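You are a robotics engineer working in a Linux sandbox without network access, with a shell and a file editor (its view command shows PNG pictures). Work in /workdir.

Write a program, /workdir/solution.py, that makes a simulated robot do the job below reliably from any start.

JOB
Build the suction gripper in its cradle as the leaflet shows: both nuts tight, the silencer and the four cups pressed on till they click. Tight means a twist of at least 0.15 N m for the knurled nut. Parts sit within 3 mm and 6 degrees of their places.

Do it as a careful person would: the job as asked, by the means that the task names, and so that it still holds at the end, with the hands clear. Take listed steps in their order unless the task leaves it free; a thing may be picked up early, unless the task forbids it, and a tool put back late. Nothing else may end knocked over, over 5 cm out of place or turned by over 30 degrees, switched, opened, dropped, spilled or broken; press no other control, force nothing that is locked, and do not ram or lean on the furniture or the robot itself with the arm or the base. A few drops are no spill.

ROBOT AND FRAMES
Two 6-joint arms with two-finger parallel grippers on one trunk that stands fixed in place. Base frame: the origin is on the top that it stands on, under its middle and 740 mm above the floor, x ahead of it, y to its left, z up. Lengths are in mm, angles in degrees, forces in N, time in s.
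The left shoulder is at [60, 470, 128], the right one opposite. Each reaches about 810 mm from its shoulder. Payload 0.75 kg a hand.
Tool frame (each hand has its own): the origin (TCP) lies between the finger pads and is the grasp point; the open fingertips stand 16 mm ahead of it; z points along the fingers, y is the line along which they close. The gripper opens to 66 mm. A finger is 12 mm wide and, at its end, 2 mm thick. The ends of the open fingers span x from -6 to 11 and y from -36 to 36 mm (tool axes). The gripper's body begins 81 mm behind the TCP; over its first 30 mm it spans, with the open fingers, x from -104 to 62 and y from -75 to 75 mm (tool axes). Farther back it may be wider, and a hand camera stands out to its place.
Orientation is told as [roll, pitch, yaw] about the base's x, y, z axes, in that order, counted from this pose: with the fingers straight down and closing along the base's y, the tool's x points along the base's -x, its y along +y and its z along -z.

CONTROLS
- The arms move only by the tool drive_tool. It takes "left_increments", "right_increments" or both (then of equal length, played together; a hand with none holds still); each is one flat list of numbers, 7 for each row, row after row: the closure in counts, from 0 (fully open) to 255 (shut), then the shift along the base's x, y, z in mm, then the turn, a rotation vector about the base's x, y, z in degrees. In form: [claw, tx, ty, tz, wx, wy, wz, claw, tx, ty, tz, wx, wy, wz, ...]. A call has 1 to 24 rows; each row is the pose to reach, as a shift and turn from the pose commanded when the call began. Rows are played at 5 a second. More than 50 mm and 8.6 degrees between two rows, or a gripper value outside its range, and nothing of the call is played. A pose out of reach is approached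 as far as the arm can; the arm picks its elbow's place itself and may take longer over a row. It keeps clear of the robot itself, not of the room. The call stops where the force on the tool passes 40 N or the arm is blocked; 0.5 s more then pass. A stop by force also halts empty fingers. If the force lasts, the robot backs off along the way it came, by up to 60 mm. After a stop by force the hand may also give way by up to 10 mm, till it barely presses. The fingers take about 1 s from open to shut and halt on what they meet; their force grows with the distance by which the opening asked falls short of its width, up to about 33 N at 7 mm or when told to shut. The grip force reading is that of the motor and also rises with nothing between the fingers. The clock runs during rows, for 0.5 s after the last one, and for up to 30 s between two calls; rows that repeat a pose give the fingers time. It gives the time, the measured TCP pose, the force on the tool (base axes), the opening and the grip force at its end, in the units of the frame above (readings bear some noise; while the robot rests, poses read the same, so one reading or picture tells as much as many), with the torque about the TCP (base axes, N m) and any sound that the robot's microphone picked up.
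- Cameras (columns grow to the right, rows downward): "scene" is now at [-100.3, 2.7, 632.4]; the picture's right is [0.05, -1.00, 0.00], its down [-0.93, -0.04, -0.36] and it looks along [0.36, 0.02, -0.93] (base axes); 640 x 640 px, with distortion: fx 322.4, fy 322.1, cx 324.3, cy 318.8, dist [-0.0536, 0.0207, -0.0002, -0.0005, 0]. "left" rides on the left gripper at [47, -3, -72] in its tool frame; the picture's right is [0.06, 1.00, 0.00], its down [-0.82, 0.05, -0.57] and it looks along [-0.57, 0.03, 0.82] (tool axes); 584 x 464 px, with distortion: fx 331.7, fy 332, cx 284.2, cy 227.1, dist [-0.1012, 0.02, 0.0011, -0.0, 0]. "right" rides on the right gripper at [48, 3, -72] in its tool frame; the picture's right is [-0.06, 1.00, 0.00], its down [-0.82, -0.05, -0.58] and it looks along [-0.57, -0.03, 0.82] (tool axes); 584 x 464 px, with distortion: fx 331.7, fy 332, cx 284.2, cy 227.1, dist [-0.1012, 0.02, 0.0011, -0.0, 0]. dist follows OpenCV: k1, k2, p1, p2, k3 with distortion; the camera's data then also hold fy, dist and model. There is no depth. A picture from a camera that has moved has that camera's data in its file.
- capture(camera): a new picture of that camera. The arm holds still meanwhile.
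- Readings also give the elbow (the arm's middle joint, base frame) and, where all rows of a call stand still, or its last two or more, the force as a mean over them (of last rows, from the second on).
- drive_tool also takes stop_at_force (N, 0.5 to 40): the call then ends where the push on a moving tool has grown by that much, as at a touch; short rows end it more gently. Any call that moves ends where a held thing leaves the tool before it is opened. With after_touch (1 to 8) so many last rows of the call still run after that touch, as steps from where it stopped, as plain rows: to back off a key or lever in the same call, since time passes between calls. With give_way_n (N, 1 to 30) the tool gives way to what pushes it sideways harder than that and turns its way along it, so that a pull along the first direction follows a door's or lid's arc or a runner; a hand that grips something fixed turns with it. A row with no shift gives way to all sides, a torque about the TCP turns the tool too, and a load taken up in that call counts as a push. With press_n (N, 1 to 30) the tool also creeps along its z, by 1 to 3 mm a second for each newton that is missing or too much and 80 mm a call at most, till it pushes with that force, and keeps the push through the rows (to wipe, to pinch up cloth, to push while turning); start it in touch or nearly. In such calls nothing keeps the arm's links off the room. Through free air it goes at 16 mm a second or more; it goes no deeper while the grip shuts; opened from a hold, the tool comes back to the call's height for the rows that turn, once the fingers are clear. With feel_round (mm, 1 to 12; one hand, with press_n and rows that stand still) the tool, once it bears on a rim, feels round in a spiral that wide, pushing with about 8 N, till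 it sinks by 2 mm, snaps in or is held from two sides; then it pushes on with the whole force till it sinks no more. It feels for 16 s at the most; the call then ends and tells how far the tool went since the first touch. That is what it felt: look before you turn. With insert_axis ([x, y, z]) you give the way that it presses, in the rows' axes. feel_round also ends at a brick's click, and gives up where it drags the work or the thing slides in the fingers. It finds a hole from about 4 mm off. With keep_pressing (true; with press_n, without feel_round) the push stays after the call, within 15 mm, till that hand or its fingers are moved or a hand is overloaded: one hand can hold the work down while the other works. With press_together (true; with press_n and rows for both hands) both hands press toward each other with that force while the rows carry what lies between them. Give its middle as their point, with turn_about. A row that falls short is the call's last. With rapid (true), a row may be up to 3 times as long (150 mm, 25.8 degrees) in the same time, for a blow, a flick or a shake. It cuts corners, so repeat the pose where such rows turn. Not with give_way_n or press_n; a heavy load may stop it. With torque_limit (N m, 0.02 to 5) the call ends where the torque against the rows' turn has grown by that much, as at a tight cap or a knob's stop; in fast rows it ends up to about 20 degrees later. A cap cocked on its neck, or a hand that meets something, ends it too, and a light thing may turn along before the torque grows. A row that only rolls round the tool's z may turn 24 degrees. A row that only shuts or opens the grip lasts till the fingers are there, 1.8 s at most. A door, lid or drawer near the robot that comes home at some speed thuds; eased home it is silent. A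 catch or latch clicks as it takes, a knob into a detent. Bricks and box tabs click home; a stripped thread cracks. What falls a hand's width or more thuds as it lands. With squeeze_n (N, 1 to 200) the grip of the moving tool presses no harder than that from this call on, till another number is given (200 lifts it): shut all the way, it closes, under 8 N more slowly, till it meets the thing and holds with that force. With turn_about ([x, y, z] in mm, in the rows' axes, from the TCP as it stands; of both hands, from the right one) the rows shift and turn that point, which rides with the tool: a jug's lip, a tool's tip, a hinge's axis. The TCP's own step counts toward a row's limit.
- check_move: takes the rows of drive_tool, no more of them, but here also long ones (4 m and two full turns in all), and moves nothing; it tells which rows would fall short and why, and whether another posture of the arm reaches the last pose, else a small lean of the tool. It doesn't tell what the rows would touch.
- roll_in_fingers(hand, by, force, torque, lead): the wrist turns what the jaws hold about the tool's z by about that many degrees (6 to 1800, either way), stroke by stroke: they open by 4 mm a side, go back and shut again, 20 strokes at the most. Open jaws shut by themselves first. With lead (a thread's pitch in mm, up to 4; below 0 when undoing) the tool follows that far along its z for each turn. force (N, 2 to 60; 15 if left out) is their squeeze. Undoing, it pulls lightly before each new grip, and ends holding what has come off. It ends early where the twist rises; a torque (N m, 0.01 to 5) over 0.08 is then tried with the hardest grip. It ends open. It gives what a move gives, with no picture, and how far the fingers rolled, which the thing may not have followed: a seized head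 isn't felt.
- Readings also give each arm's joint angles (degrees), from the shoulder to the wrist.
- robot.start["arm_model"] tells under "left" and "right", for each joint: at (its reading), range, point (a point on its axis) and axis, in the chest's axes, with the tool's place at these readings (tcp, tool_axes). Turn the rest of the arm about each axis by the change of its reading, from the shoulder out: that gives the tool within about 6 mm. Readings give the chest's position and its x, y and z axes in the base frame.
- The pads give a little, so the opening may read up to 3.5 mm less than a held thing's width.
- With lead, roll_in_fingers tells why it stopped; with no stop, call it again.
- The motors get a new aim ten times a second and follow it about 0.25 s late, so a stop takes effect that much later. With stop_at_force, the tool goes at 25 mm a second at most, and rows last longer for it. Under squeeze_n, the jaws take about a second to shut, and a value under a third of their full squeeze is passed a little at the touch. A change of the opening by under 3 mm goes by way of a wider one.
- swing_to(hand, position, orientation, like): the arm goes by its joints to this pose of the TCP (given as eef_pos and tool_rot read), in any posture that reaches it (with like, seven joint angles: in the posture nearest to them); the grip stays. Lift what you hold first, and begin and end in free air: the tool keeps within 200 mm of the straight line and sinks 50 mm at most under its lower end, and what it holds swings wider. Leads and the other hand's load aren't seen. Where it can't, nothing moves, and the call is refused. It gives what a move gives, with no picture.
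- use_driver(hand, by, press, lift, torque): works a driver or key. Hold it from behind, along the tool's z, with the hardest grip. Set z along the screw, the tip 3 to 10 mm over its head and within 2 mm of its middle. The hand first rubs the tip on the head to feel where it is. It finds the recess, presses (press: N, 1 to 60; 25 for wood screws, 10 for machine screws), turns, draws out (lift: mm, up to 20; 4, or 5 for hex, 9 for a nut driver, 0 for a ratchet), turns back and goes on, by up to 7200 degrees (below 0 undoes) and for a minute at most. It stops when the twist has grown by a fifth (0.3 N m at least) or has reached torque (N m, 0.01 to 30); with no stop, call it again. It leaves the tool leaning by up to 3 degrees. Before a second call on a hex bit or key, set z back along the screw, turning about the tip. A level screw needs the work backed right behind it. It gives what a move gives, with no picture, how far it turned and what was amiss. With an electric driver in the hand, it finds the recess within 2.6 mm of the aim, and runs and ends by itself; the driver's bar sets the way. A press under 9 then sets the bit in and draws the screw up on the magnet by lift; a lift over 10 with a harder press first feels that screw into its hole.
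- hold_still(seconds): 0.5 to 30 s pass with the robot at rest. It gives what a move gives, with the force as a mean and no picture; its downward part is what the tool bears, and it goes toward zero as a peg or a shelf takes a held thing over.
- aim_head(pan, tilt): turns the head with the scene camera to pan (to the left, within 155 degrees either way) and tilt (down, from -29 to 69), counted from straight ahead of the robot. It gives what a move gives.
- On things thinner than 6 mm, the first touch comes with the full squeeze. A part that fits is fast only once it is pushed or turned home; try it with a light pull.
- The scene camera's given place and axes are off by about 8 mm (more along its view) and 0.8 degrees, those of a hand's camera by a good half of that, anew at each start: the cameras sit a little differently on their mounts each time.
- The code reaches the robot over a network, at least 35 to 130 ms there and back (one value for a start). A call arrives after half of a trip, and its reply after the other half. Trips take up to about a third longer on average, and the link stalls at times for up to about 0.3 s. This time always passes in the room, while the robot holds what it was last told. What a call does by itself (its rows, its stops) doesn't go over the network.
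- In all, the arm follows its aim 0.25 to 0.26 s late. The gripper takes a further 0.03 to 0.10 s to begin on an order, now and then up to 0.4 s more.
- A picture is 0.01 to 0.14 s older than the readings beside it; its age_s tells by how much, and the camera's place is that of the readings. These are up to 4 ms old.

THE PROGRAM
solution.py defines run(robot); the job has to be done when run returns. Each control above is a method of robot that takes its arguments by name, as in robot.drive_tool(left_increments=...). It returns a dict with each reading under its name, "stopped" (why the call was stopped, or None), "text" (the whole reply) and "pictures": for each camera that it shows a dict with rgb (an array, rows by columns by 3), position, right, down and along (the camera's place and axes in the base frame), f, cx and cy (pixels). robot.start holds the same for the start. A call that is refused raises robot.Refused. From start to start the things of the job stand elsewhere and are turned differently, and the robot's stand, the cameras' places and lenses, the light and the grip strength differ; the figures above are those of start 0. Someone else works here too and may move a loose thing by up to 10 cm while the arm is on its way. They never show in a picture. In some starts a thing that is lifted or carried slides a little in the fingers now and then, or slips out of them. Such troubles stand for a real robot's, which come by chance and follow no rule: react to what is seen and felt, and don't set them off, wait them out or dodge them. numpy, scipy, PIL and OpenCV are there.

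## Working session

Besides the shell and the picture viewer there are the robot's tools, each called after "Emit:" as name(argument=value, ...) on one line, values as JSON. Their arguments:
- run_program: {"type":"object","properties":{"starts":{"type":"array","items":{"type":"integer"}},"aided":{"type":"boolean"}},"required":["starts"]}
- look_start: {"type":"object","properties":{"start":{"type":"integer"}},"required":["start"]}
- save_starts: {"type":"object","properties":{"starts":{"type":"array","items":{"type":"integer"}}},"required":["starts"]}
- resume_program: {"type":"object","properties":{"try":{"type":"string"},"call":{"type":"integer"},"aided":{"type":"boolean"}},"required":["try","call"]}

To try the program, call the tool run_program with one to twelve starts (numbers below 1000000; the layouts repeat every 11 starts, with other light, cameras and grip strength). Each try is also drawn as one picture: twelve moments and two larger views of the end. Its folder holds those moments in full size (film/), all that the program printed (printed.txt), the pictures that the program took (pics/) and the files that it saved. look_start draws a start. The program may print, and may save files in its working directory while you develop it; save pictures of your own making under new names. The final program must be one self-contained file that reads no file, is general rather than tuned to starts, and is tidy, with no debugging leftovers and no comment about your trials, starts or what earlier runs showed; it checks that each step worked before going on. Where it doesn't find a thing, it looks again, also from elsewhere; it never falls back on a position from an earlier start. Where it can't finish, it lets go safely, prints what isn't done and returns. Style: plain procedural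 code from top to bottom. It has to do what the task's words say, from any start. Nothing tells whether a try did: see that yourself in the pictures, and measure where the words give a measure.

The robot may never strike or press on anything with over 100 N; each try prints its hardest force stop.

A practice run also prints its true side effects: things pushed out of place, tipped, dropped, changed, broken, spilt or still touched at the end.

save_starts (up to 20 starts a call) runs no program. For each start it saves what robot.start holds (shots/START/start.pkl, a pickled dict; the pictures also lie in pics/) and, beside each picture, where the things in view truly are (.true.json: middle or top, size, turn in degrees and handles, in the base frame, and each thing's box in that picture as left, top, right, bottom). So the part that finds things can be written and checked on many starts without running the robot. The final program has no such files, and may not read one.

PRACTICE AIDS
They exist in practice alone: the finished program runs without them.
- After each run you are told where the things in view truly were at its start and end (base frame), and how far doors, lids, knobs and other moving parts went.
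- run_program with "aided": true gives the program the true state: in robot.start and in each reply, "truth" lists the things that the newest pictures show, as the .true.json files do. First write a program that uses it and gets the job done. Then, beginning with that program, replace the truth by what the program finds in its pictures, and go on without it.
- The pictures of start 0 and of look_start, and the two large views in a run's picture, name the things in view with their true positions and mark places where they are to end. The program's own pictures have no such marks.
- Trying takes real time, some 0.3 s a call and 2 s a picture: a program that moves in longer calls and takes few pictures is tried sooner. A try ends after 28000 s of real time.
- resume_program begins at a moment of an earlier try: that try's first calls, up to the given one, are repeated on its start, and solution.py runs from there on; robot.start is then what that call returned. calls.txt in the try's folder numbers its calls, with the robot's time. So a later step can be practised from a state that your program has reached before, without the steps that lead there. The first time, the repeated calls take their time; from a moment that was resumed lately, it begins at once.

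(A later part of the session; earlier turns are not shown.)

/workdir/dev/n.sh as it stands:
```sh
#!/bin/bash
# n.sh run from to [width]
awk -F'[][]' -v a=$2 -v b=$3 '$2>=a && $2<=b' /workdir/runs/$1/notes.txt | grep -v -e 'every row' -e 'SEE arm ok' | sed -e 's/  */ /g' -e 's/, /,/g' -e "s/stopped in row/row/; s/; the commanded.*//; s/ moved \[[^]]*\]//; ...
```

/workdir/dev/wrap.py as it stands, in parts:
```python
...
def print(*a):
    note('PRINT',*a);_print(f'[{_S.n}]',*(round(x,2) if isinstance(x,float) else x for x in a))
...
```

Emit:
run_program(starts=[4,8,25,26,32,33,34,35,38,39,40,42], aided=true)

```text
start 4: the program ran to its end; ended at 379 s after 127 calls; force stops 0; side effects: sg body on the floor; picture: runs/023_start4/film.png
truly, at the start (base frame, mm): gripper body middle [12.0, 159.0, 27.0], turned -64.0 degrees; retaining plate middle [189.0, 214.0, 19.0], turned -94.0 degrees; cup stem middle [31.0, -178.0, 30.0], turned -84.0 degrees; cup stem middle [36.0, -222.0, 30.0], turned -84.0 degrees; cup stem middle [41.0, -267.0, 30.0], turned -84.0 degrees; cup stem middle [45.0, -312.0, 30.0], turned -84.0 degrees; suction cup middle [127.0, -219.0, 20.0], turned -91.0 degrees; suction cup middle [127.0, -267.0, 20.0], turned -91.0 degrees; suction cup middle [126.0, -315.0, 20.0], turned -91.0 degrees; suction cup middle [125.0, -363.0, 20.0], turned -91.0 degrees; knurled nut middle [207.0, -212.0, 10.0], turned -88.0 degrees; knurled nut middle [310.0, -284.0, 10.0], turned -61.0 degrees; exhaust silencer middle [240.0, -340.0, 15.0], turned -63.0 degrees; price list book middle [500.0, -470.0, 8.0], turned -96.0 degrees; black antistatic tote middle [500.0, 380.0, 28.0], turned -92.0 degrees; cup holder middle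 [126.0, -291.0, 7.0], turned -91.0 degrees
truly, at the end (base frame, mm): gripper body middle [-407.0, 2.0, -715.0], turned 44.0 degrees; retaining plate middle [189.0, 214.0, 19.0], turned -94.0 degrees; cup stem middle [31.0, -178.0, 30.0], turned -84.0 degrees; cup stem middle [36.0, -222.0, 30.0], turned -84.0 degrees; cup stem middle [41.0, -267.0, 30.0], turned -84.0 degrees; cup stem middle [45.0, -312.0, 30.0], turned -84.0 degrees; suction cup middle [127.0, -219.0, 20.0], turned -91.0 degrees; suction cup middle [127.0, -267.0, 20.0], turned -91.0 degrees; suction cup middle [126.0, -315.0, 20.0], turned -91.0 degrees; suction cup middle [125.0, -363.0, 20.0], turned -91.0 degrees; knurled nut middle [207.0, -212.0, 10.0], turned -88.0 degrees; knurled nut middle [310.0, -284.0, 10.0], turned -61.0 degrees; exhaust silencer middle [240.0, -340.0, 15.0], turned -63.0 degrees; price list book middle [500.0, -470.0, 8.0], turned -96.0 degrees; black antistatic tote middle [500.0, 380.0, 28.0], turned -92.0 degrees; cup holder middle [126.0, -291.0, 7.0], turned -91.0 degrees
[38] Setback: stopped in row 6 (left hand): the held thing left the tool; the commanded pose is now the measured one
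[57] Setback: no loose body is to be seen
[71] Setback: no loose body is to be seen
[85] Setback: no loose body is to be seen
[99] Setback: no loose body is to be seen
[113] Setback: no loose body is to be seen
[127] Setback: no loose body is to be seen
[127] Not done: 1 x body not fitted.
[127] Not done: 4 x stem not fitted.
[127] Not done: 1 x plate not fitted.
[127] Not done: 2 x nut not fitted.
[127] Not done: 1 x silencer not fitted.
[127] Not done: 4 x cup not fitted.
calls 127 robot s 379.1 real s 555

start 8: the program ran to its end; ended at 1153 s after 691 calls; force stops 0; side effects: none; picture: runs/023_start8/film.png
truly, at the start (base frame, mm): gripper body middle [45.0, 241.0, 27.0], turned -93.0 degrees; retaining plate middle [188.0, 322.0, 19.0], turned -95.0 degrees; cup stem middle [43.0, -165.0, 30.0], turned -110.0 degrees; cup stem middle [27.0, -208.0, 30.0], turned -110.0 degrees; cup stem middle [12.0, -250.0, 30.0], turned -110.0 degrees; cup stem middle [-3.0, -292.0, 30.0], turned -110.0 degrees; suction cup middle [108.0, -134.0, 20.0], turned -85.0 degrees; suction cup middle [112.0, -182.0, 20.0], turned -85.0 degrees; suction cup middle [116.0, -230.0, 20.0], turned -85.0 degrees; suction cup middle [120.0, -278.0, 20.0], turned -85.0 degrees; knurled nut middle [230.0, -53.0, 10.0], turned -115.0 degrees; knurled nut middle [176.0, -191.0, 10.0], turned -99.0 degrees; exhaust silencer middle [293.0, -175.0, 15.0], turned -126.0 degrees; leaflet middle [451.0, 93.0, 133.0], turned -105.0 degrees; cup holder middle [114.0, -206.0, 7.0], turned -85.0 degrees; stem holder middle [20.0, -229.0, 8.0], turned -110.0 degrees
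truly, at the end (base frame, mm): gripper body middle [135.0, 50.0, 39.0], turned -90.0 degrees; retaining plate middle [134.0, 49.0, 55.0], turned -90.0 degrees; cup stem middle [152.0, 117.0, 66.0], turned -124.0 degrees; cup stem middle [117.0, 118.0, 66.0], turned -104.0 degrees; cup stem middle [152.0, -19.0, 66.0], turned -132.0 degrees; cup stem middle [117.0, -18.0, 66.0], turned -137.0 degrees; suction cup middle [152.0, 117.0, 94.0], turned -56.0 degrees; suction cup middle [117.0, 118.0, 94.0], turned -49.0 degrees; suction cup middle [152.0, -19.0, 94.0], turned -53.0 degrees; suction cup middle [117.0, -18.0, 94.0], turned -75.0 degrees; knurled nut middle [135.0, 80.0, 68.0], turned -139.0 degrees; knurled nut middle [135.0, 20.0, 68.0], turned -165.0 degrees; exhaust silencer middle [135.0, 50.0, 74.0], turned -97.0 degrees; black antistatic tote middle [500.0, 480.0, 28.0], turned -92.0 degrees; price list book middle [500.0, -370.0, 8.0], turned -96.0 degrees; plate rest middle [188.0, 322.0, 8.0], turned -5.0 degrees
[689] The gripper is built.
calls 691 robot s 1153.0 real s 1772

start 25: the program ran to its end; ended at 1216 s after 722 calls; force stops 0; side effects: none; picture: runs/023_start25/film.png
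truly, at the start (base frame, mm): gripper body middle [71.0, 280.0, 27.0], turned -85.0 degrees; retaining plate middle [152.0, 256.0, 19.0], turned -96.0 degrees; cup stem middle [41.0, -160.0, 30.0], turned -117.0 degrees; cup stem middle [20.0, -200.0, 30.0], turned -117.0 degrees; cup stem middle [0.0, -240.0, 30.0], turned -117.0 degrees; cup stem middle [-21.0, -280.0, 30.0], turned -117.0 degrees; suction cup middle [119.0, -150.0, 20.0], turned -90.0 degrees; suction cup middle [119.0, -198.0, 20.0], turned -90.0 degrees; suction cup middle [120.0, -246.0, 20.0], turned -90.0 degrees; suction cup middle [120.0, -294.0, 20.0], turned -90.0 degrees; knurled nut middle [184.0, -126.0, 10.0], turned -94.0 degrees; knurled nut middle [101.0, -98.0, 10.0], turned -82.0 degrees; exhaust silencer middle [231.0, -284.0, 15.0], turned -113.0 degrees; black antistatic tote middle [500.0, 480.0, 28.0], turned -92.0 degrees; price list book middle [500.0, -370.0, 8.0], turned -96.0 degrees; black antistatic tote middle [500.0, -740.0, 28.0], turned -86.0 degrees
truly, at the end (base frame, mm): gripper body middle [135.0, 50.0, 39.0], turned -90.0 degrees; retaining plate middle [134.0, 50.0, 55.0], turned -90.0 degrees; cup stem middle [152.0, 118.0, 66.0], turned -169.0 degrees; cup stem middle [117.0, 118.0, 66.0], turned -172.0 degrees; cup stem middle [152.0, -18.0, 66.0], turned -147.0 degrees; cup stem middle [117.0, -18.0, 66.0], turned -146.0 degrees; suction cup middle [152.0, 118.0, 94.0], turned -60.0 degrees; suction cup middle [117.0, 118.0, 94.0], turned -52.0 degrees; suction cup middle [152.0, -18.0, 94.0], turned -10.0 degrees; suction cup middle [117.0, -18.0, 94.0], turned -138.0 degrees; knurled nut middle [135.0, 20.0, 68.0], turned -114.0 degrees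; knurled nut middle [135.0, 80.0, 68.0], turned -113.0 degrees; exhaust silencer middle [135.0, 50.0, 74.0], turned -56.0 degrees; black antistatic tote middle [500.0, 480.0, 28.0], turned -92.0 degrees; price list book middle [500.0, -370.0, 8.0], turned -96.0 degrees; plate rest middle [152.0, 256.0, 8.0], turned -6.0 degrees
[720] The gripper is built.
calls 722 robot s 1216.1 real s 1855

start 26: the program ran to its end; ended at 1210 s after 747 calls; force stops 0; side effects: none; picture: runs/023_start26/film.png
truly, at the start (base frame, mm): gripper body middle [12.0, 159.0, 27.0], turned -64.0 degrees; retaining plate middle [189.0, 214.0, 19.0], turned -94.0 degrees; cup stem middle [31.0, -178.0, 30.0], turned -84.0 degrees; cup stem middle [36.0, -222.0, 30.0], turned -84.0 degrees; cup stem middle [41.0, -267.0, 30.0], turned -84.0 degrees; cup stem middle [45.0, -312.0, 30.0], turned -84.0 degrees; suction cup middle [127.0, -219.0, 20.0], turned -91.0 degrees; suction cup middle [127.0, -267.0, 20.0], turned -91.0 degrees; suction cup middle [126.0, -315.0, 20.0], turned -91.0 degrees; suction cup middle [125.0, -363.0, 20.0], turned -91.0 degrees; knurled nut middle [207.0, -212.0, 10.0], turned -88.0 degrees; knurled nut middle [310.0, -284.0, 10.0], turned -61.0 degrees; exhaust silencer middle [240.0, -340.0, 15.0], turned -63.0 degrees; price list book middle [500.0, -470.0, 8.0], turned -96.0 degrees; black antistatic tote middle [500.0, 380.0, 28.0], turned -92.0 degrees; cup holder middle [126.0, -291.0, 7.0], turned -91.0 degrees
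truly, at the end (base frame, mm): gripper body middle [135.0, -50.0, 39.0], turned -90.0 degrees; retaining plate middle [135.0, -51.0, 55.0], turned -90.0 degrees; cup stem middle [153.0, 18.0, 66.0], turned -101.0 degrees; cup stem middle [118.0, 17.0, 66.0], turned -98.0 degrees; cup stem middle [152.0, -118.0, 66.0], turned -106.0 degrees; cup stem middle [118.0, -118.0, 66.0], turned -99.0 degrees; suction cup middle [153.0, 18.0, 94.0], turned -161.0 degrees; suction cup middle [118.0, 17.0, 94.0], turned 41.0 degrees; suction cup middle [152.0, -118.0, 94.0], turned -84.0 degrees; suction cup middle [118.0, -118.0, 94.0], turned -145.0 degrees; knurled nut middle [135.0, -80.0, 68.0], turned -102.0 degrees; knurled nut middle [135.0, -20.0, 68.0], turned -37.0 degrees; exhaust silencer middle [135.0, -50.0, 74.0], turned -19.0 degrees; price list book middle [500.0, -470.0, 8.0], turned -96.0 degrees; black antistatic tote middle [500.0, 380.0, 28.0], turned -92.0 degrees; cup holder middle [126.0, -291.0, 7.0], turned -91.0 degrees
[746] The gripper is built.
calls 747 robot s 1209.8 real s 1807

start 32: the program ran to its end; ended at 1185 s after 691 calls; force stops 0; side effects: none; picture: runs/023_start32/film.png
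truly, at the start (base frame, mm): gripper body middle [56.0, 256.0, 27.0], turned -64.0 degrees; retaining plate middle [171.0, 297.0, 19.0], turned -86.0 degrees; cup stem middle [51.0, -101.0, 30.0], turned -95.0 degrees; cup stem middle [47.0, -145.0, 30.0], turned -95.0 degrees; cup stem middle [44.0, -190.0, 30.0], turned -95.0 degrees; cup stem middle [40.0, -235.0, 30.0], turned -95.0 degrees; suction cup middle [116.0, -162.0, 20.0], turned -82.0 degrees; suction cup middle [122.0, -210.0, 20.0], turned -82.0 degrees; suction cup middle [129.0, -257.0, 20.0], turned -82.0 degrees; suction cup middle [135.0, -305.0, 20.0], turned -82.0 degrees; knurled nut middle [151.0, -104.0, 10.0], turned -91.0 degrees; knurled nut middle [225.0, -213.0, 10.0], turned -87.0 degrees; exhaust silencer middle [241.0, -275.0, 15.0], turned -63.0 degrees; black antistatic tote middle [500.0, 480.0, 28.0], turned -92.0 degrees; price list book middle [500.0, -370.0, 8.0], turned -96.0 degrees; plate rest middle [171.0, 297.0, 8.0], turned 4.0 degrees
truly, at the end (base frame, mm): gripper body middle [135.0, 50.0, 39.0], turned -90.0 degrees; retaining plate middle [135.0, 50.0, 55.0], turned -90.0 degrees; cup stem middle [153.0, 118.0, 66.0], turned -104.0 degrees; cup stem middle [118.0, 118.0, 66.0], turned -102.0 degrees; cup stem middle [152.0, -19.0, 66.0], turned -104.0 degrees; cup stem middle [117.0, -18.0, 66.0], turned -103.0 degrees; suction cup middle [153.0, 118.0, 94.0], turned -50.0 degrees; suction cup middle [118.0, 118.0, 94.0], turned -43.0 degrees; suction cup middle [152.0, -19.0, 94.0], turned -45.0 degrees; suction cup middle [117.0, -18.0, 94.0], turned -65.0 degrees; knurled nut middle [135.0, 80.0, 68.0], turned -86.0 degrees; knurled nut middle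 [135.0, 20.0, 68.0], turned -173.0 degrees; exhaust silencer middle [135.0, 50.0, 74.0], turned -29.0 degrees; black antistatic tote middle [500.0, 480.0, 28.0], turned -92.0 degrees; price list book middle [500.0, -370.0, 8.0], turned -96.0 degrees; plate rest middle [171.0, 297.0, 8.0], turned 4.0 degrees
[686] The gripper is built.
calls 691 robot s 1185.0 real s 1844

start 33: the program ran to its end; ended at 1060 s after 660 calls; force stops 0; side effects: none; picture: runs/023_start33/film.png
truly, at the start (base frame, mm): gripper body middle [256.0, -176.0, 27.0], turned 102.0 degrees; retaining plate middle [143.0, -211.0, 19.0], turned 94.0 degrees; cup stem middle [266.0, 143.0, 30.0], turned 116.0 degrees; cup stem middle [246.0, 184.0, 30.0], turned 116.0 degrees; cup stem middle [227.0, 224.0, 30.0], turned 116.0 degrees; cup stem middle [208.0, 265.0, 30.0], turned 116.0 degrees; suction cup middle [143.0, 191.0, 20.0], turned 93.0 degrees; suction cup middle [141.0, 239.0, 20.0], turned 93.0 degrees; suction cup middle [138.0, 287.0, 20.0], turned 93.0 degrees; suction cup middle [135.0, 334.0, 20.0], turned 93.0 degrees; knurled nut middle [-15.0, 96.0, 10.0], turned 123.0 degrees; knurled nut middle [22.0, 206.0, 10.0], turned 111.0 degrees; exhaust silencer middle [7.0, 263.0, 15.0], turned 98.0 degrees; stem holder middle [237.0, 204.0, 8.0], turned 116.0 degrees; plate rest middle [143.0, -211.0, 8.0], turned -176.0 degrees; cup holder middle [139.0, 263.0, 7.0], turned 93.0 degrees
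truly, at the end (base frame, mm): gripper body middle [115.0, 0.0, 39.0], turned 90.0 degrees; retaining plate middle [115.0, 0.0, 55.0], turned 90.0 degrees; cup stem middle [132.0, -68.0, 66.0], turned 145.0 degrees; cup stem middle [97.0, -68.0, 66.0], turned 102.0 degrees; suction cup middle [132.0, -68.0, 94.0], turned 53.0 degrees; suction cup middle [97.0, -68.0, 94.0], turned 59.0 degrees; suction cup middle [133.0, 68.0, 94.0], turned 20.0 degrees; suction cup middle [98.0, 68.0, 94.0], turned 128.0 degrees; knurled nut middle [115.0, -30.0, 68.0], turned 17.0 degrees; knurled nut middle [115.0, 30.0, 68.0], turned 107.0 degrees; exhaust silencer middle [115.0, 0.0, 74.0], turned 134.0 degrees; stem holder middle [235.0, 206.0, 8.0], turned 115.0 degrees; cup holder middle [138.0, 264.0, 7.0], turned 93.0 degrees; plate rest middle [143.0, -211.0, 8.0], turned -176.0 degrees
[655] The gripper is built.
calls 660 robot s 1060.2 real s 1705

start 34: the program ran to its end; ended at 1469 s after 849 calls; force stops 0; side effects: none; picture: runs/023_start34/film.png
truly, at the start (base frame, mm): gripper body middle [56.0, 191.0, 27.0], turned -111.0 degrees; retaining plate middle [201.0, 228.0, 19.0], turned -82.0 degrees; cup stem middle [-17.0, -136.0, 30.0], turned -73.0 degrees; cup stem middle [-4.0, -179.0, 30.0], turned -73.0 degrees; cup stem middle [9.0, -222.0, 30.0], turned -73.0 degrees; cup stem middle [23.0, -265.0, 30.0], turned -73.0 degrees; suction cup middle [141.0, -156.0, 20.0], turned -94.0 degrees; suction cup middle [137.0, -204.0, 20.0], turned -94.0 degrees; suction cup middle [134.0, -252.0, 20.0], turned -94.0 degrees; suction cup middle [131.0, -300.0, 20.0], turned -94.0 degrees; knurled nut middle [170.0, -96.0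, 10.0], turned -93.0 degrees; knurled nut middle [236.0, -92.0, 10.0], turned -75.0 degrees; exhaust silencer middle [74.0, -205.0, 15.0], turned -87.0 degrees; black antistatic tote middle [500.0, 480.0, 28.0], turned -92.0 degrees; plate rest middle [201.0, 228.0, 8.0], turned 8.0 degrees; price list book middle [500.0, -370.0, 8.0], turned -96.0 degrees
truly, at the end (base frame, mm): gripper body middle [135.0, 50.0, 39.0], turned -90.0 degrees; retaining plate middle [135.0, 49.0, 55.0], turned -90.0 degrees; cup stem middle [153.0, 117.0, 66.0], turned -147.0 degrees; cup stem middle [118.0, 117.0, 66.0], turned -11.0 degrees; cup stem middle [153.0, -19.0, 66.0], turned -99.0 degrees; cup stem middle [118.0, -19.0, 66.0], turned -92.0 degrees; suction cup middle [153.0, 117.0, 94.0], turned -59.0 degrees; suction cup middle [118.0, 117.0, 94.0], turned -54.0 degrees; suction cup middle [153.0, -19.0, 94.0], turned -57.0 degrees; suction cup middle [118.0, -19.0, 94.0], turned -78.0 degrees; knurled nut middle [135.0, 20.0, 68.0], turned -177.0 degrees; knurled nut middle [135.0, 80.0, 68.0], turned -50.0 degrees; exhaust silencer middle [135.0, 50.0, 74.0], turned -42.0 degrees; black antistatic tote middle [500.0, 480.0, 28.0], turned -92.0 degrees; price list book middle [500.0, -370.0, 8.0], turned -96.0 degrees; plate rest middle [201.0, 227.0, 8.0], turned 8.0 degrees
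[558] PUSH silencer False 6.98 
[566] PUSH silencer False 5.23 
[583] PUSH silencer False 2.65 
[592] PUSH silencer False 2.48 
[608] PUSH silencer False 2.69 
[617] PUSH silencer False 1.83 
[620] Setback: the silencer does not go home
[847] The gripper is built.
calls 849 robot s 1469.1 real s 2175

start 35: the program ran to its end; ended at 1214 s after 765 calls; force stops 0; side effects: none; picture: runs/023_start35/film.png
truly, at the start (base frame, mm): gripper body middle [235.0, -185.0, 27.0], turned 74.0 degrees; retaining plate middle [-1.0, -172.0, 19.0], turned 73.0 degrees; cup stem middle [207.0, 196.0, 30.0], turned 82.0 degrees; cup stem middle [214.0, 241.0, 30.0], turned 82.0 degrees; cup stem middle [220.0, 285.0, 30.0], turned 82.0 degrees; cup stem middle [226.0, 330.0, 30.0], turned 82.0 degrees; suction cup middle [110.0, 205.0, 20.0], turned 85.0 degrees; suction cup middle [114.0, 252.0, 20.0], turned 85.0 degrees; suction cup middle [118.0, 300.0, 20.0], turned 85.0 degrees; suction cup middle [123.0, 348.0, 20.0], turned 85.0 degrees; knurled nut middle [28.0, 131.0, 10.0], turned 102.0 degrees; knurled nut middle [-67.0, 175.0, 10.0], turned 52.0 degrees; exhaust silencer middle [8.0, 240.0, 15.0], turned 77.0 degrees; stem holder middle [217.0, 263.0, 8.0], turned 82.0 degrees; cup holder middle [116.0, 276.0, 7.0], turned 85.0 degrees
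truly, at the end (base frame, mm): gripper body middle [115.0, 0.0, 39.0], turned 90.0 degrees; retaining plate middle [115.0, 0.0, 55.0], turned 90.0 degrees; cup stem middle [132.0, -68.0, 66.0], turned 13.0 degrees; cup stem middle [97.0, -68.0, 66.0], turned 34.0 degrees; cup stem middle [133.0, 68.0, 66.0], turned 55.0 degrees; cup stem middle [98.0, 68.0, 66.0], turned 33.0 degrees; suction cup middle [132.0, -68.0, 94.0], turned 50.0 degrees; suction cup middle [97.0, -68.0, 94.0], turned 57.0 degrees; suction cup middle [133.0, 68.0, 94.0], turned 67.0 degrees; suction cup middle [98.0, 68.0, 94.0], turned 136.0 degrees; knurled nut middle [115.0, -30.0, 68.0], turned 18.0 degrees; knurled nut middle [115.0, 30.0, 68.0], turned 47.0 degrees; exhaust silencer middle [115.0, 0.0, 74.0], turned 96.0 degrees; stem holder middle [213.0, 267.0, 8.0], turned 82.0 degrees; cup holder middle [116.0, 280.0, 7.0], turned 85.0 degrees
[764] The gripper is built.
calls 765 robot s 1213.5 real s 1882

start 38: the program ran to its end; ended at 1271 s after 721 calls; force stops 0; side effects: none; picture: runs/023_start38/film.png
truly, at the start (base frame, mm): gripper body middle [203.0, -218.0, 27.0], turned 86.0 degrees; retaining plate middle [28.0, -165.0, 19.0], turned 94.0 degrees; cup stem middle [245.0, 33.0, 30.0], turned 96.0 degrees; cup stem middle [240.0, 77.0, 30.0], turned 96.0 degrees; cup stem middle [236.0, 122.0, 30.0], turned 96.0 degrees; cup stem middle [231.0, 167.0, 30.0], turned 96.0 degrees; suction cup middle [110.0, 100.0, 20.0], turned 89.0 degrees; suction cup middle [111.0, 148.0, 20.0], turned 89.0 degrees; suction cup middle [112.0, 196.0, 20.0], turned 89.0 degrees; suction cup middle [113.0, 244.0, 20.0], turned 89.0 degrees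; knurled nut middle [-41.0, 130.0, 10.0], turned 119.0 degrees; knurled nut middle [11.0, 219.0, 10.0], turned 120.0 degrees; exhaust silencer middle [171.0, 127.0, 15.0], turned 122.0 degrees; stem holder middle [238.0, 100.0, 8.0], turned 96.0 degrees; cup holder middle [112.0, 172.0, 7.0], turned 89.0 degrees; plate rest middle [28.0, -165.0, 8.0], turned -176.0 degrees
truly, at the end (base frame, mm): gripper body middle [115.0, -50.0, 39.0], turned 90.0 degrees; retaining plate middle [115.0, -50.0, 55.0], turned 90.0 degrees; cup stem middle [132.0, -118.0, 66.0], turned 18.0 degrees; cup stem middle [97.0, -118.0, 66.0], turned 13.0 degrees; suction cup middle [132.0, -118.0, 94.0], turned 58.0 degrees; suction cup middle [97.0, -118.0, 94.0], turned 39.0 degrees; suction cup middle [133.0, 18.0, 94.0], turned 43.0 degrees; suction cup middle [98.0, 18.0, 94.0], turned 66.0 degrees; knurled nut middle [115.0, -80.0, 68.0], turned 59.0 degrees; knurled nut middle [115.0, -20.0, 68.0], turned 98.0 degrees; exhaust silencer middle [115.0, -50.0, 74.0], turned 111.0 degrees; cup holder middle [111.0, 175.0, 7.0], turned 89.0 degrees; stem holder middle [236.0, 107.0, 8.0], turned 96.0 degrees
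[395] Setback: the nut is not where it was seen
[716] The gripper is built.
calls 721 robot s 1270.7 real s 1872

start 39: the program ran to its end; ended at 1146 s after 691 calls; force stops 0; side effects: none; picture: runs/023_start39/film.png
truly, at the start (base frame, mm): gripper body middle [175.0, -203.0, 27.0], turned 97.0 degrees; retaining plate middle [22.0, -158.0, 19.0], turned 95.0 degrees; cup stem middle [257.0, 114.0, 30.0], turned 110.0 degrees; cup stem middle [241.0, 156.0, 30.0], turned 110.0 degrees; cup stem middle [226.0, 198.0, 30.0], turned 110.0 degrees; cup stem middle [210.0, 241.0, 30.0], turned 110.0 degrees; suction cup middle [121.0, 185.0, 20.0], turned 94.0 degrees; suction cup middle [117.0, 233.0, 20.0], turned 94.0 degrees; suction cup middle [114.0, 281.0, 20.0], turned 94.0 degrees; suction cup middle [110.0, 329.0, 20.0], turned 94.0 degrees; knurled nut middle [103.0, 136.0, 10.0], turned 81.0 degrees; knurled nut middle [-4.0, 201.0, 10.0], turned 87.0 degrees; exhaust silencer middle [60.0, 195.0, 15.0], turned 84.0 degrees; stem holder middle [234.0, 177.0, 8.0], turned 110.0 degrees; cup holder middle [116.0, 257.0, 7.0], turned 94.0 degrees
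truly, at the end (base frame, mm): gripper body middle [115.0, 0.0, 39.0], turned 90.0 degrees; retaining plate middle [115.0, 1.0, 55.0], turned 90.0 degrees; cup stem middle [132.0, -68.0, 66.0], turned 103.0 degrees; cup stem middle [97.0, -68.0, 66.0], turned 82.0 degrees; cup stem middle [133.0, 68.0, 66.0], turned 88.0 degrees; suction cup middle [132.0, -68.0, 94.0], turned 44.0 degrees; suction cup middle [97.0, -68.0, 94.0], turned -78.0 degrees; suction cup middle [133.0, 68.0, 94.0], turned 14.0 degrees; suction cup middle [98.0, 68.0, 94.0], turned 142.0 degrees; knurled nut middle [115.0, -30.0, 68.0], turned -162.0 degrees; knurled nut middle [115.0, 30.0, 68.0], turned 87.0 degrees; exhaust silencer middle [115.0, 0.0, 74.0], turned 90.0 degrees; cup holder middle [116.0, 260.0, 7.0], turned 94.0 degrees; stem holder middle [231.0, 184.0, 8.0], turned 111.0 degrees
[686] The gripper is built.
calls 691 robot s 1145.8 real s 1789

start 40: the program ran to its end; ended at 1228 s after 699 calls; force stops 0; side effects: none; picture: runs/023_start40/film.png
truly, at the start (base frame, mm): gripper body middle [19.0, 223.0, 27.0], turned -67.0 degrees; retaining plate middle [146.0, 290.0, 19.0], turned -76.0 degrees; cup stem middle [1.0, -149.0, 30.0], turned -72.0 degrees; cup stem middle [15.0, -192.0, 30.0], turned -72.0 degrees; cup stem middle [29.0, -235.0, 30.0], turned -72.0 degrees; cup stem middle [43.0, -277.0, 30.0], turned -72.0 degrees; suction cup middle [132.0, -136.0, 20.0], turned -95.0 degrees; suction cup middle [128.0, -184.0, 20.0], turned -95.0 degrees; suction cup middle [124.0, -232.0, 20.0], turned -95.0 degrees; suction cup middle [119.0, -280.0, 20.0], turned -95.0 degrees; knurled nut middle [208.0, -145.0, 10.0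], turned -62.0 degrees; knurled nut middle [205.0, -193.0, 10.0], turned -83.0 degrees; exhaust silencer middle [227.0, -292.0, 15.0], turned -69.0 degrees; black antistatic tote middle [500.0, 480.0, 28.0], turned -92.0 degrees; plate rest middle [146.0, 290.0, 8.0], turned 14.0 degrees; cup holder middle [126.0, -208.0, 7.0], turned -95.0 degrees
truly, at the end (base frame, mm): gripper body middle [135.0, 50.0, 39.0], turned -90.0 degrees; retaining plate middle [135.0, 49.0, 55.0], turned -90.0 degrees; cup stem middle [153.0, 118.0, 66.0], turned -148.0 degrees; cup stem middle [117.0, 117.0, 66.0], turned -30.0 degrees; cup stem middle [152.0, -18.0, 66.0], turned -94.0 degrees; cup stem middle [117.0, -18.0, 66.0], turned -85.0 degrees; suction cup middle [153.0, 118.0, 94.0], turned -62.0 degrees; suction cup middle [117.0, 117.0, 94.0], turned -59.0 degrees; suction cup middle [152.0, -18.0, 94.0], turned -92.0 degrees; suction cup middle [117.0, -18.0, 94.0], turned -71.0 degrees; knurled nut middle [135.0, 80.0, 68.0], turned -63.0 degrees; knurled nut middle [135.0, 20.0, 68.0], turned 170.0 degrees; exhaust silencer middle [135.0, 50.0, 74.0], turned -34.0 degrees; black antistatic tote middle [500.0, 480.0, 28.0], turned -92.0 degrees; price list book middle [500.0, -370.0, 8.0], turned -96.0 degrees; plate rest middle [146.0, 290.0, 8.0], turned 14.0 degrees
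[697] The gripper is built.
calls 699 robot s 1227.5 real s 1825

start 42: the program ran to its end; ended at 1258 s after 739 calls; force stops 0; side effects: none; picture: runs/023_start42/film.png
truly, at the start (base frame, mm): gripper body middle [209.0, -189.0, 27.0], turned 92.0 degrees; retaining plate middle [91.0, -249.0, 19.0], turned 113.0 degrees; cup stem middle [256.0, 186.0, 30.0], turned 92.0 degrees; cup stem middle [254.0, 231.0, 30.0], turned 92.0 degrees; cup stem middle [253.0, 276.0, 30.0], turned 92.0 degrees; cup stem middle [252.0, 321.0, 30.0], turned 92.0 degrees; suction cup middle [114.0, 200.0, 20.0], turned 80.0 degrees; suction cup middle [122.0, 247.0, 20.0], turned 80.0 degrees; suction cup middle [131.0, 294.0, 20.0], turned 80.0 degrees; suction cup middle [139.0, 342.0, 20.0], turned 80.0 degrees; knurled nut middle [63.0, 140.0, 10.0], turned 124.0 degrees; knurled nut middle [-7.0, 112.0, 10.0], turned 76.0 degrees; exhaust silencer middle [26.0, 247.0, 15.0], turned 59.0 degrees; stem holder middle [254.0, 254.0, 8.0], turned 92.0 degrees; cup holder middle [127.0, 271.0, 7.0], turned 80.0 degrees; plate rest middle [91.0, -249.0, 8.0], turned -157.0 degrees
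truly, at the end (base frame, mm): gripper body middle [115.0, 0.0, 39.0], turned 90.0 degrees; retaining plate middle [115.0, 1.0, 55.0], turned 89.0 degrees; cup stem middle [132.0, -68.0, 66.0], turned 78.0 degrees; cup stem middle [97.0, -67.0, 66.0], turned 70.0 degrees; suction cup middle [132.0, -68.0, 94.0], turned 17.0 degrees; suction cup middle [97.0, -67.0, 94.0], turned -80.0 degrees; suction cup middle [133.0, 68.0, 94.0], turned 8.0 degrees; suction cup middle [98.0, 68.0, 94.0], turned 113.0 degrees; knurled nut middle [115.0, -30.0, 68.0], turned 108.0 degrees; knurled nut middle [115.0, 30.0, 68.0], turned 58.0 degrees; exhaust silencer middle [115.0, 0.0, 74.0], turned 73.0 degrees; stem holder middle [252.0, 255.0, 8.0], turned 92.0 degrees; cup holder middle [126.0, 270.0, 7.0], turned 80.0 degrees; plate rest middle [91.0, -249.0, 8.0], turned -157.0 degrees
[289] Setback: the nut is not where it was seen
[737] The gripper is built.
calls 739 robot s 1258.4 real s 1882
```

```bash
cd /workdir && dev/n.sh 023_start4 20 44 200; ls runs/023_start4/pics | head -30; ls runs/023_start4/film
```

```text
[20] SEE cradle ok 0.91 at [119.5 -55.87 0.03] yaw 88.4 tilt 0.0 slot [ 4.25 -3.35 0.03 -0. -0.05 0.37] 0.1s
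[20] STEP body
[23] persist/do_step/fetch/travel/glide/drive l [137.9,219.2,97.8] [2.8,-23.8,-66.0] F [0.1,-3.7,0.7] T 0.04 w 66.0 0.1 
[24] persist/do_step/fetch/travel/glide/drive l [-0.1,172.2,140.2] [2.1,-24.7,-65.7] F [0.9,1.8,-3.3] T -0.03 w 66.0 0.0 
[25] SEE body ok 0.98 at [ 0.47 155.21 -0.04] yaw -245.2 tilt 0.0 slot [ 7.16 -1.78 -0.04 -0.03 -0. -1.2 ] ERR [-11.55 -3.8 0.46] t0 y-64 0.1s
[28] persist/do_step/fetch/glide/drive l [4.3,152.2,80.2] [1.4,-24.3,-66.6] F [-1.9,-1.7,-1.7] T -0.02 w 66.0 0.2 
[29] SEE body ok 0.97 at [ 0.38 155.17 -0.06] yaw -245.1 tilt 0.1 slot [ 7.16 -1.69 -0.06 -0.05 0.03 -1.13] ERR [-11.65 -3.82 0.44] t0 y-64 0.1s
[30] persist/do_step/fetch/grasp/glide/drive l [3.1,151.7,42.3] [0.7,-24.1,-66.6] F [-1.1,-4.7,-1.1] T 0.02 w 66.0 0.0 
[31] persist/do_step/fetch/grasp/settle/drive l [3.7,152.5,41.3] [0.7,-23.9,-66.4] F [-1.2,-2.7,-1.2] T 0.0 w 66.0 0.0 
[31] SETTLE 1 [-0.47 -0.02 -0.36 0.05 -0.08 -0.09]
[32] SEE body ok 0.96 at [ 0.42 155.3 -0.1 ] yaw -245.1 tilt 0.1 slot [ 7.26 -1.78 -0.1 -0.05 0.1 -1.06] ERR [-11.62 -3.66 0.4 ] t0 y-64 0.1s
[33] persist/do_step/fetch/grasp/set_fingers/drive l [4.5,152.1,41.6] [0.7,-23.7,-66.6] F [-0.6,-1.5,1.0] T 0.01 w 53.8 32.6 
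[34] persist/do_step/fetch/grasp/glide/drive l [6.1,156.2,50.4] [1.4,-22.9,-67.0] F [-1.1,-0.5,-8.6] T -0.14 w 53.8 33.0 
[35] persist/do_step/fetch/grasp/glide/drive l [8.3,150.4,90.1] [1.6,-24.2,-65.9] F [0.0,-2.6,-5.7] T 0.08 w 53.8 32.2 
[36] SEE body ok 0.96 at [ 3.02 155.55 47.79] yaw -64.9 tilt 0.5 slot [-0.26 -0.03 0. 0.2 0.29 -0.17] ERR [-11.18 -3.62 0.29] t1 y-63 0.1s
[38] persist/do_step/carry/travel/glide/drive l [6.8,146.6,121.3] [1.0,-24.9,-65.5] F [-1.0,-1.0,1.0] T 0.07 w 0.0 25.6 {stopped: row 6 (left hand): the held thing left the tool
[38] PRINT Setback: row 6 (left hand): the held thing left the tool
[39] persist/clear_hands/relax/drive l [6.8,146.6,121.3] [1.0,-24.9,-65.5] F [0.5,-0.5,1.6] T 0.08 w 0.0 25.4 
[40] persist/clear_hands/set_fingers/drive l [7.4,147.4,121.2] [1.3,-24.8,-65.5] F [2.0,3.4,-0.7] T -0.05 w 30.0 0.0 {squeeze_n: 200} 
[41] persist/clear_hands/back_off/glide/drive l [9.4,146.2,164.7] [1.6,-24.8,-64.7] F [2.1,0.2,-1.7] T -0.05 w 30.0 0.1 
[42] persist/clear_hands/park/travel/glide/drive l [136.8,218.0,93.2] [2.1,-23.2,-65.6] F [-0.4,-2.7,2.1] T 0.05 w 30.0 0.0 
[43] persist/clear_hands/park/travel/glide/drive l [333.0,480.7,214.5] [3.5,-0.3,1.4] F [-1.9,0.1,-3.0] T 0.03 w 30.0 0.1 
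[43] STEP body
[44] persist/do_step/search/survey r [329.1,-469.3,221.6] [0.0,-0.2,0.0] F [-0.8,-0.2,-0.8] T -0.02 w 66.0 0.0 {pan: 0,tilt: 68} 
000_left.json
000_left.png
000_right.json
000_right.png
000_scene.json
000_scene.png
003_left.json
003_left.png
004_right.json
004_right.png
007_scene.json
007_scene.png
011_left.json
011_left.png
014_left.json
014_left.png
017_left.json
017_left.png
021_left.json
021_left.png
023_left.json
023_left.png
026_left.json
026_left.png
032_left.json
032_left.png
036_left.json
036_left.png
040_left.json
040_left.png
00_0s.png
01_34s.png
02_61s.png
03_86s.png
04_110s.png
05_152s.png
06_180s.png
07_232s.png
08_276s.png
09_328s.png
10_345s.png
11_379s.png
```

View /workdir/runs/023_start4/film.png

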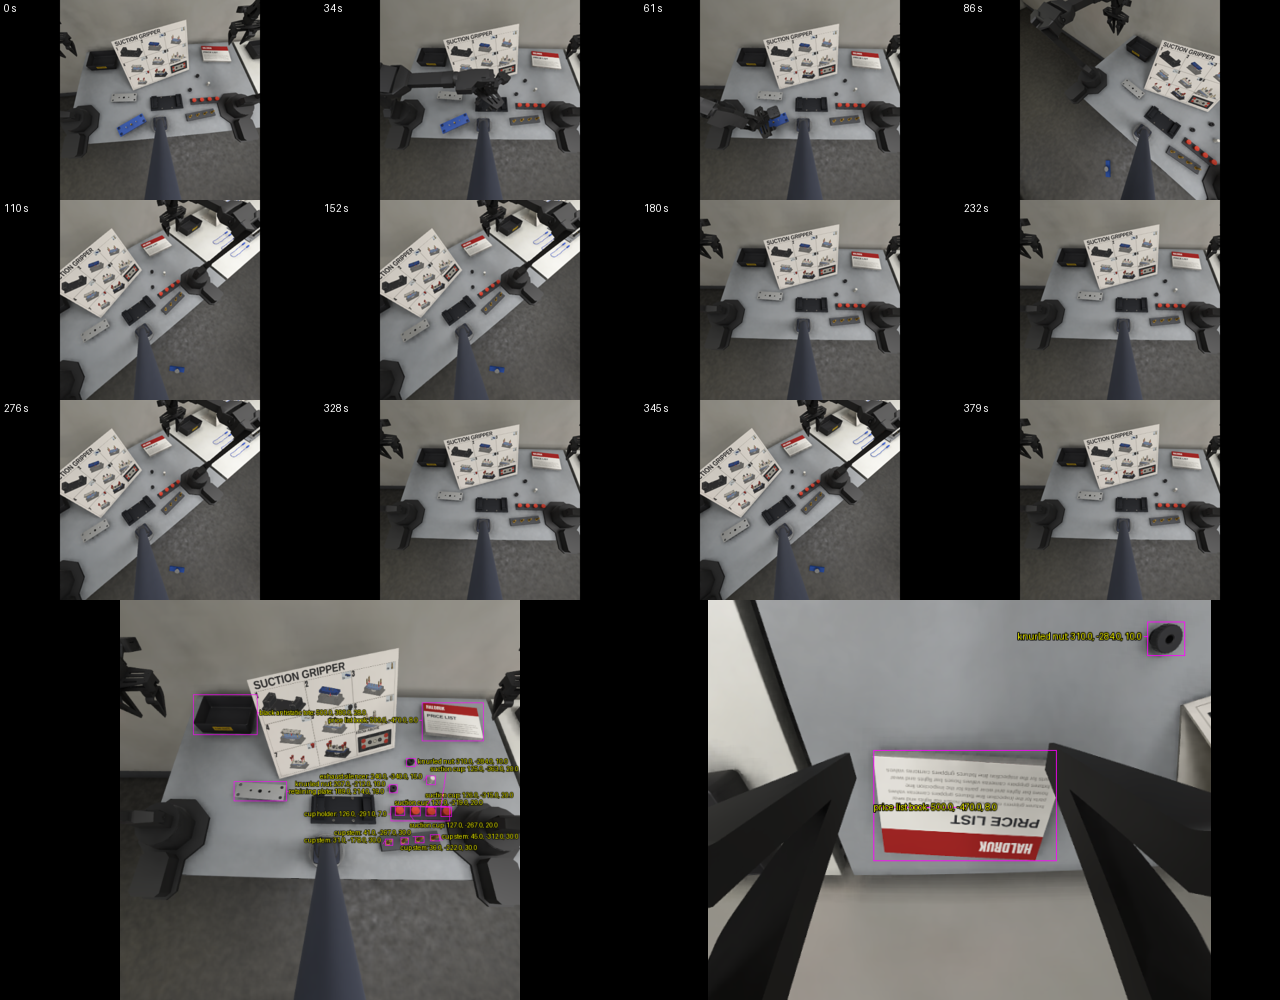

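```bash
cd /workdir && cat dev/slides.py | head -30; python3 dev/slides.py runs/023_start* 2>&1 | cut -c1-200; python3 - <<'P'
import pickle
s,L=pickle.load(open('runs/023_start4/log.pkl','rb'))
print(L[37][2]['text'][:900]); import numpy as np; print(np.round(np.reshape(L[37][1]['left_increments'],(-1,7)),1))
print([ (i,l[2].get('heard')) for i,l in enumerate(L) if isinstance(l[2],dict) and l[2].get('heard')])
P
grep -h INSPECT runs/023_start*/notes.txt | awk '{k=$3; v=$4; if(!(k in mx)||v>mx[k])mx[k]=v; if(!(k in mn)||v<mn[k])mn[k]=v} END{for(k in mx) print k,mn[k],mx[k]}'
```

```text
import sys,re,numpy as np
np.set_printoptions(precision=1,suppress=True)
for run in sys.argv[1:]:
    held=False;out=[];S=[]
    for l in open(f'{run}/notes.txt'):
        if 'STEP' in l: kind=l.split()[-1]
        if 'fetch/set_fingers' in l: held=True;S=[]
        if held and ('let_go' in l or 'TROUBLE' in l):
            held=False
            if S:
                S=np.array(S);d=(S[-1,1:]-S[0,1:])[[0,2,4]];f=S[0,1:][[0,2,4]]
                out.append(f'{kind[:2]}{S[:,0].min():.2f}'+(f'D{d}' if abs(d).max()>.9 else '')+(f'F{f}' if abs(f[:2]).max()>1.2 or abs(f[2])>3 else ''))
        m=re.search(r'SEE (\w+) \w+ ([\d.]+).*slot \[([^]]*)\]',l)
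        if held and m and m[1]==kind: S.append([float(m[2]),*map(float,m[3].split())])
    print(run[-7:],*out)
start25
start26
start32
start33
start34
start35
start38
start39
_start4
start40
start42
_start8
time_s: 65.6
left_eef_pos: [6.8, 146.6, 121.3]
left_tool_rot: [1.0, -24.9, -65.5]
left_wrist_force: [-1.0, -1.0, 1.0]
left_ft_torque: [0.14, -0.11, 0.07]
left_width: 0.0
left_grasp_force: 25.6
left_joint angles: [110.2, -12.2, 0.0, 128.2, -24.1, 49.1, 58.5]
left_elbow: [62.1, 475.1, 434.0]
right_eef_pos: [329.1, -469.3, 221.7]
right_tool_rot: [0.0, -0.2, 0.0]
right_wrist_force: [0.0, -0.2, -0.2]
right_ft_torque: [0.01, -0.04, 0.02]
right_width: 66.0
right_grasp_force: 0.1
right_joint angles: [0.1, -17.1, 0.0, 109.2, 0.0, 87.8, 0.1]
right_elbow: [29.1, -470.1, 432.1]
left joints allow a turn about the tool's z of: [230.0, -110.0]
chest position: [-0.0, -0.1, 128.0]
chest axes: [[1.0, 0.0, 0.0], [0.0, 1.0, 0.0], [0.0, 0.0, 1.0]]
head pan, tilt: [-0.1, 68.1]
heard: thud, thud
stopped in row 6 (left hand): the held thing left the tool; the commanded pose is now the measured one
[[ 2.55e+02 -7.00e-01 -1.20e+00  1.03e+01 -5.00e-01  1.00e-01  0.00e+00]
 [ 2.55e+02  3.00e-01 -1.30e+00  2.42e+01 -6.00e-01  0.00e+00  3.00e-01]
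 [ 2.55e+02  1.00e+00 -1.40e+00  3.11e+01 -6.00e-01 -0.00e+00  4.00e-01]
 [ 2.55e+02  1.00e+00 -1.40e+00  3.11e+01 -6.00e-01 -0.00e+00  4.00e-01]
 [ 2.55e+02  1.00e+00 -1.40e+00  3.11e+01 -6.00e-01 -0.00e+00  4.00e-01]
 [ 2.55e+02  1.10e+00 -4.00e-01  2.70e+01  0.00e+00 -3.00e-01  4.00e-01]]
[(37, 'thud, thud')]
nut -1.32 0.44
body -0.83 -0.18
plate -0.69 0.25
cup 0.2 1.57
silencer -0.07 0.85
stem -0.93 0.38
```

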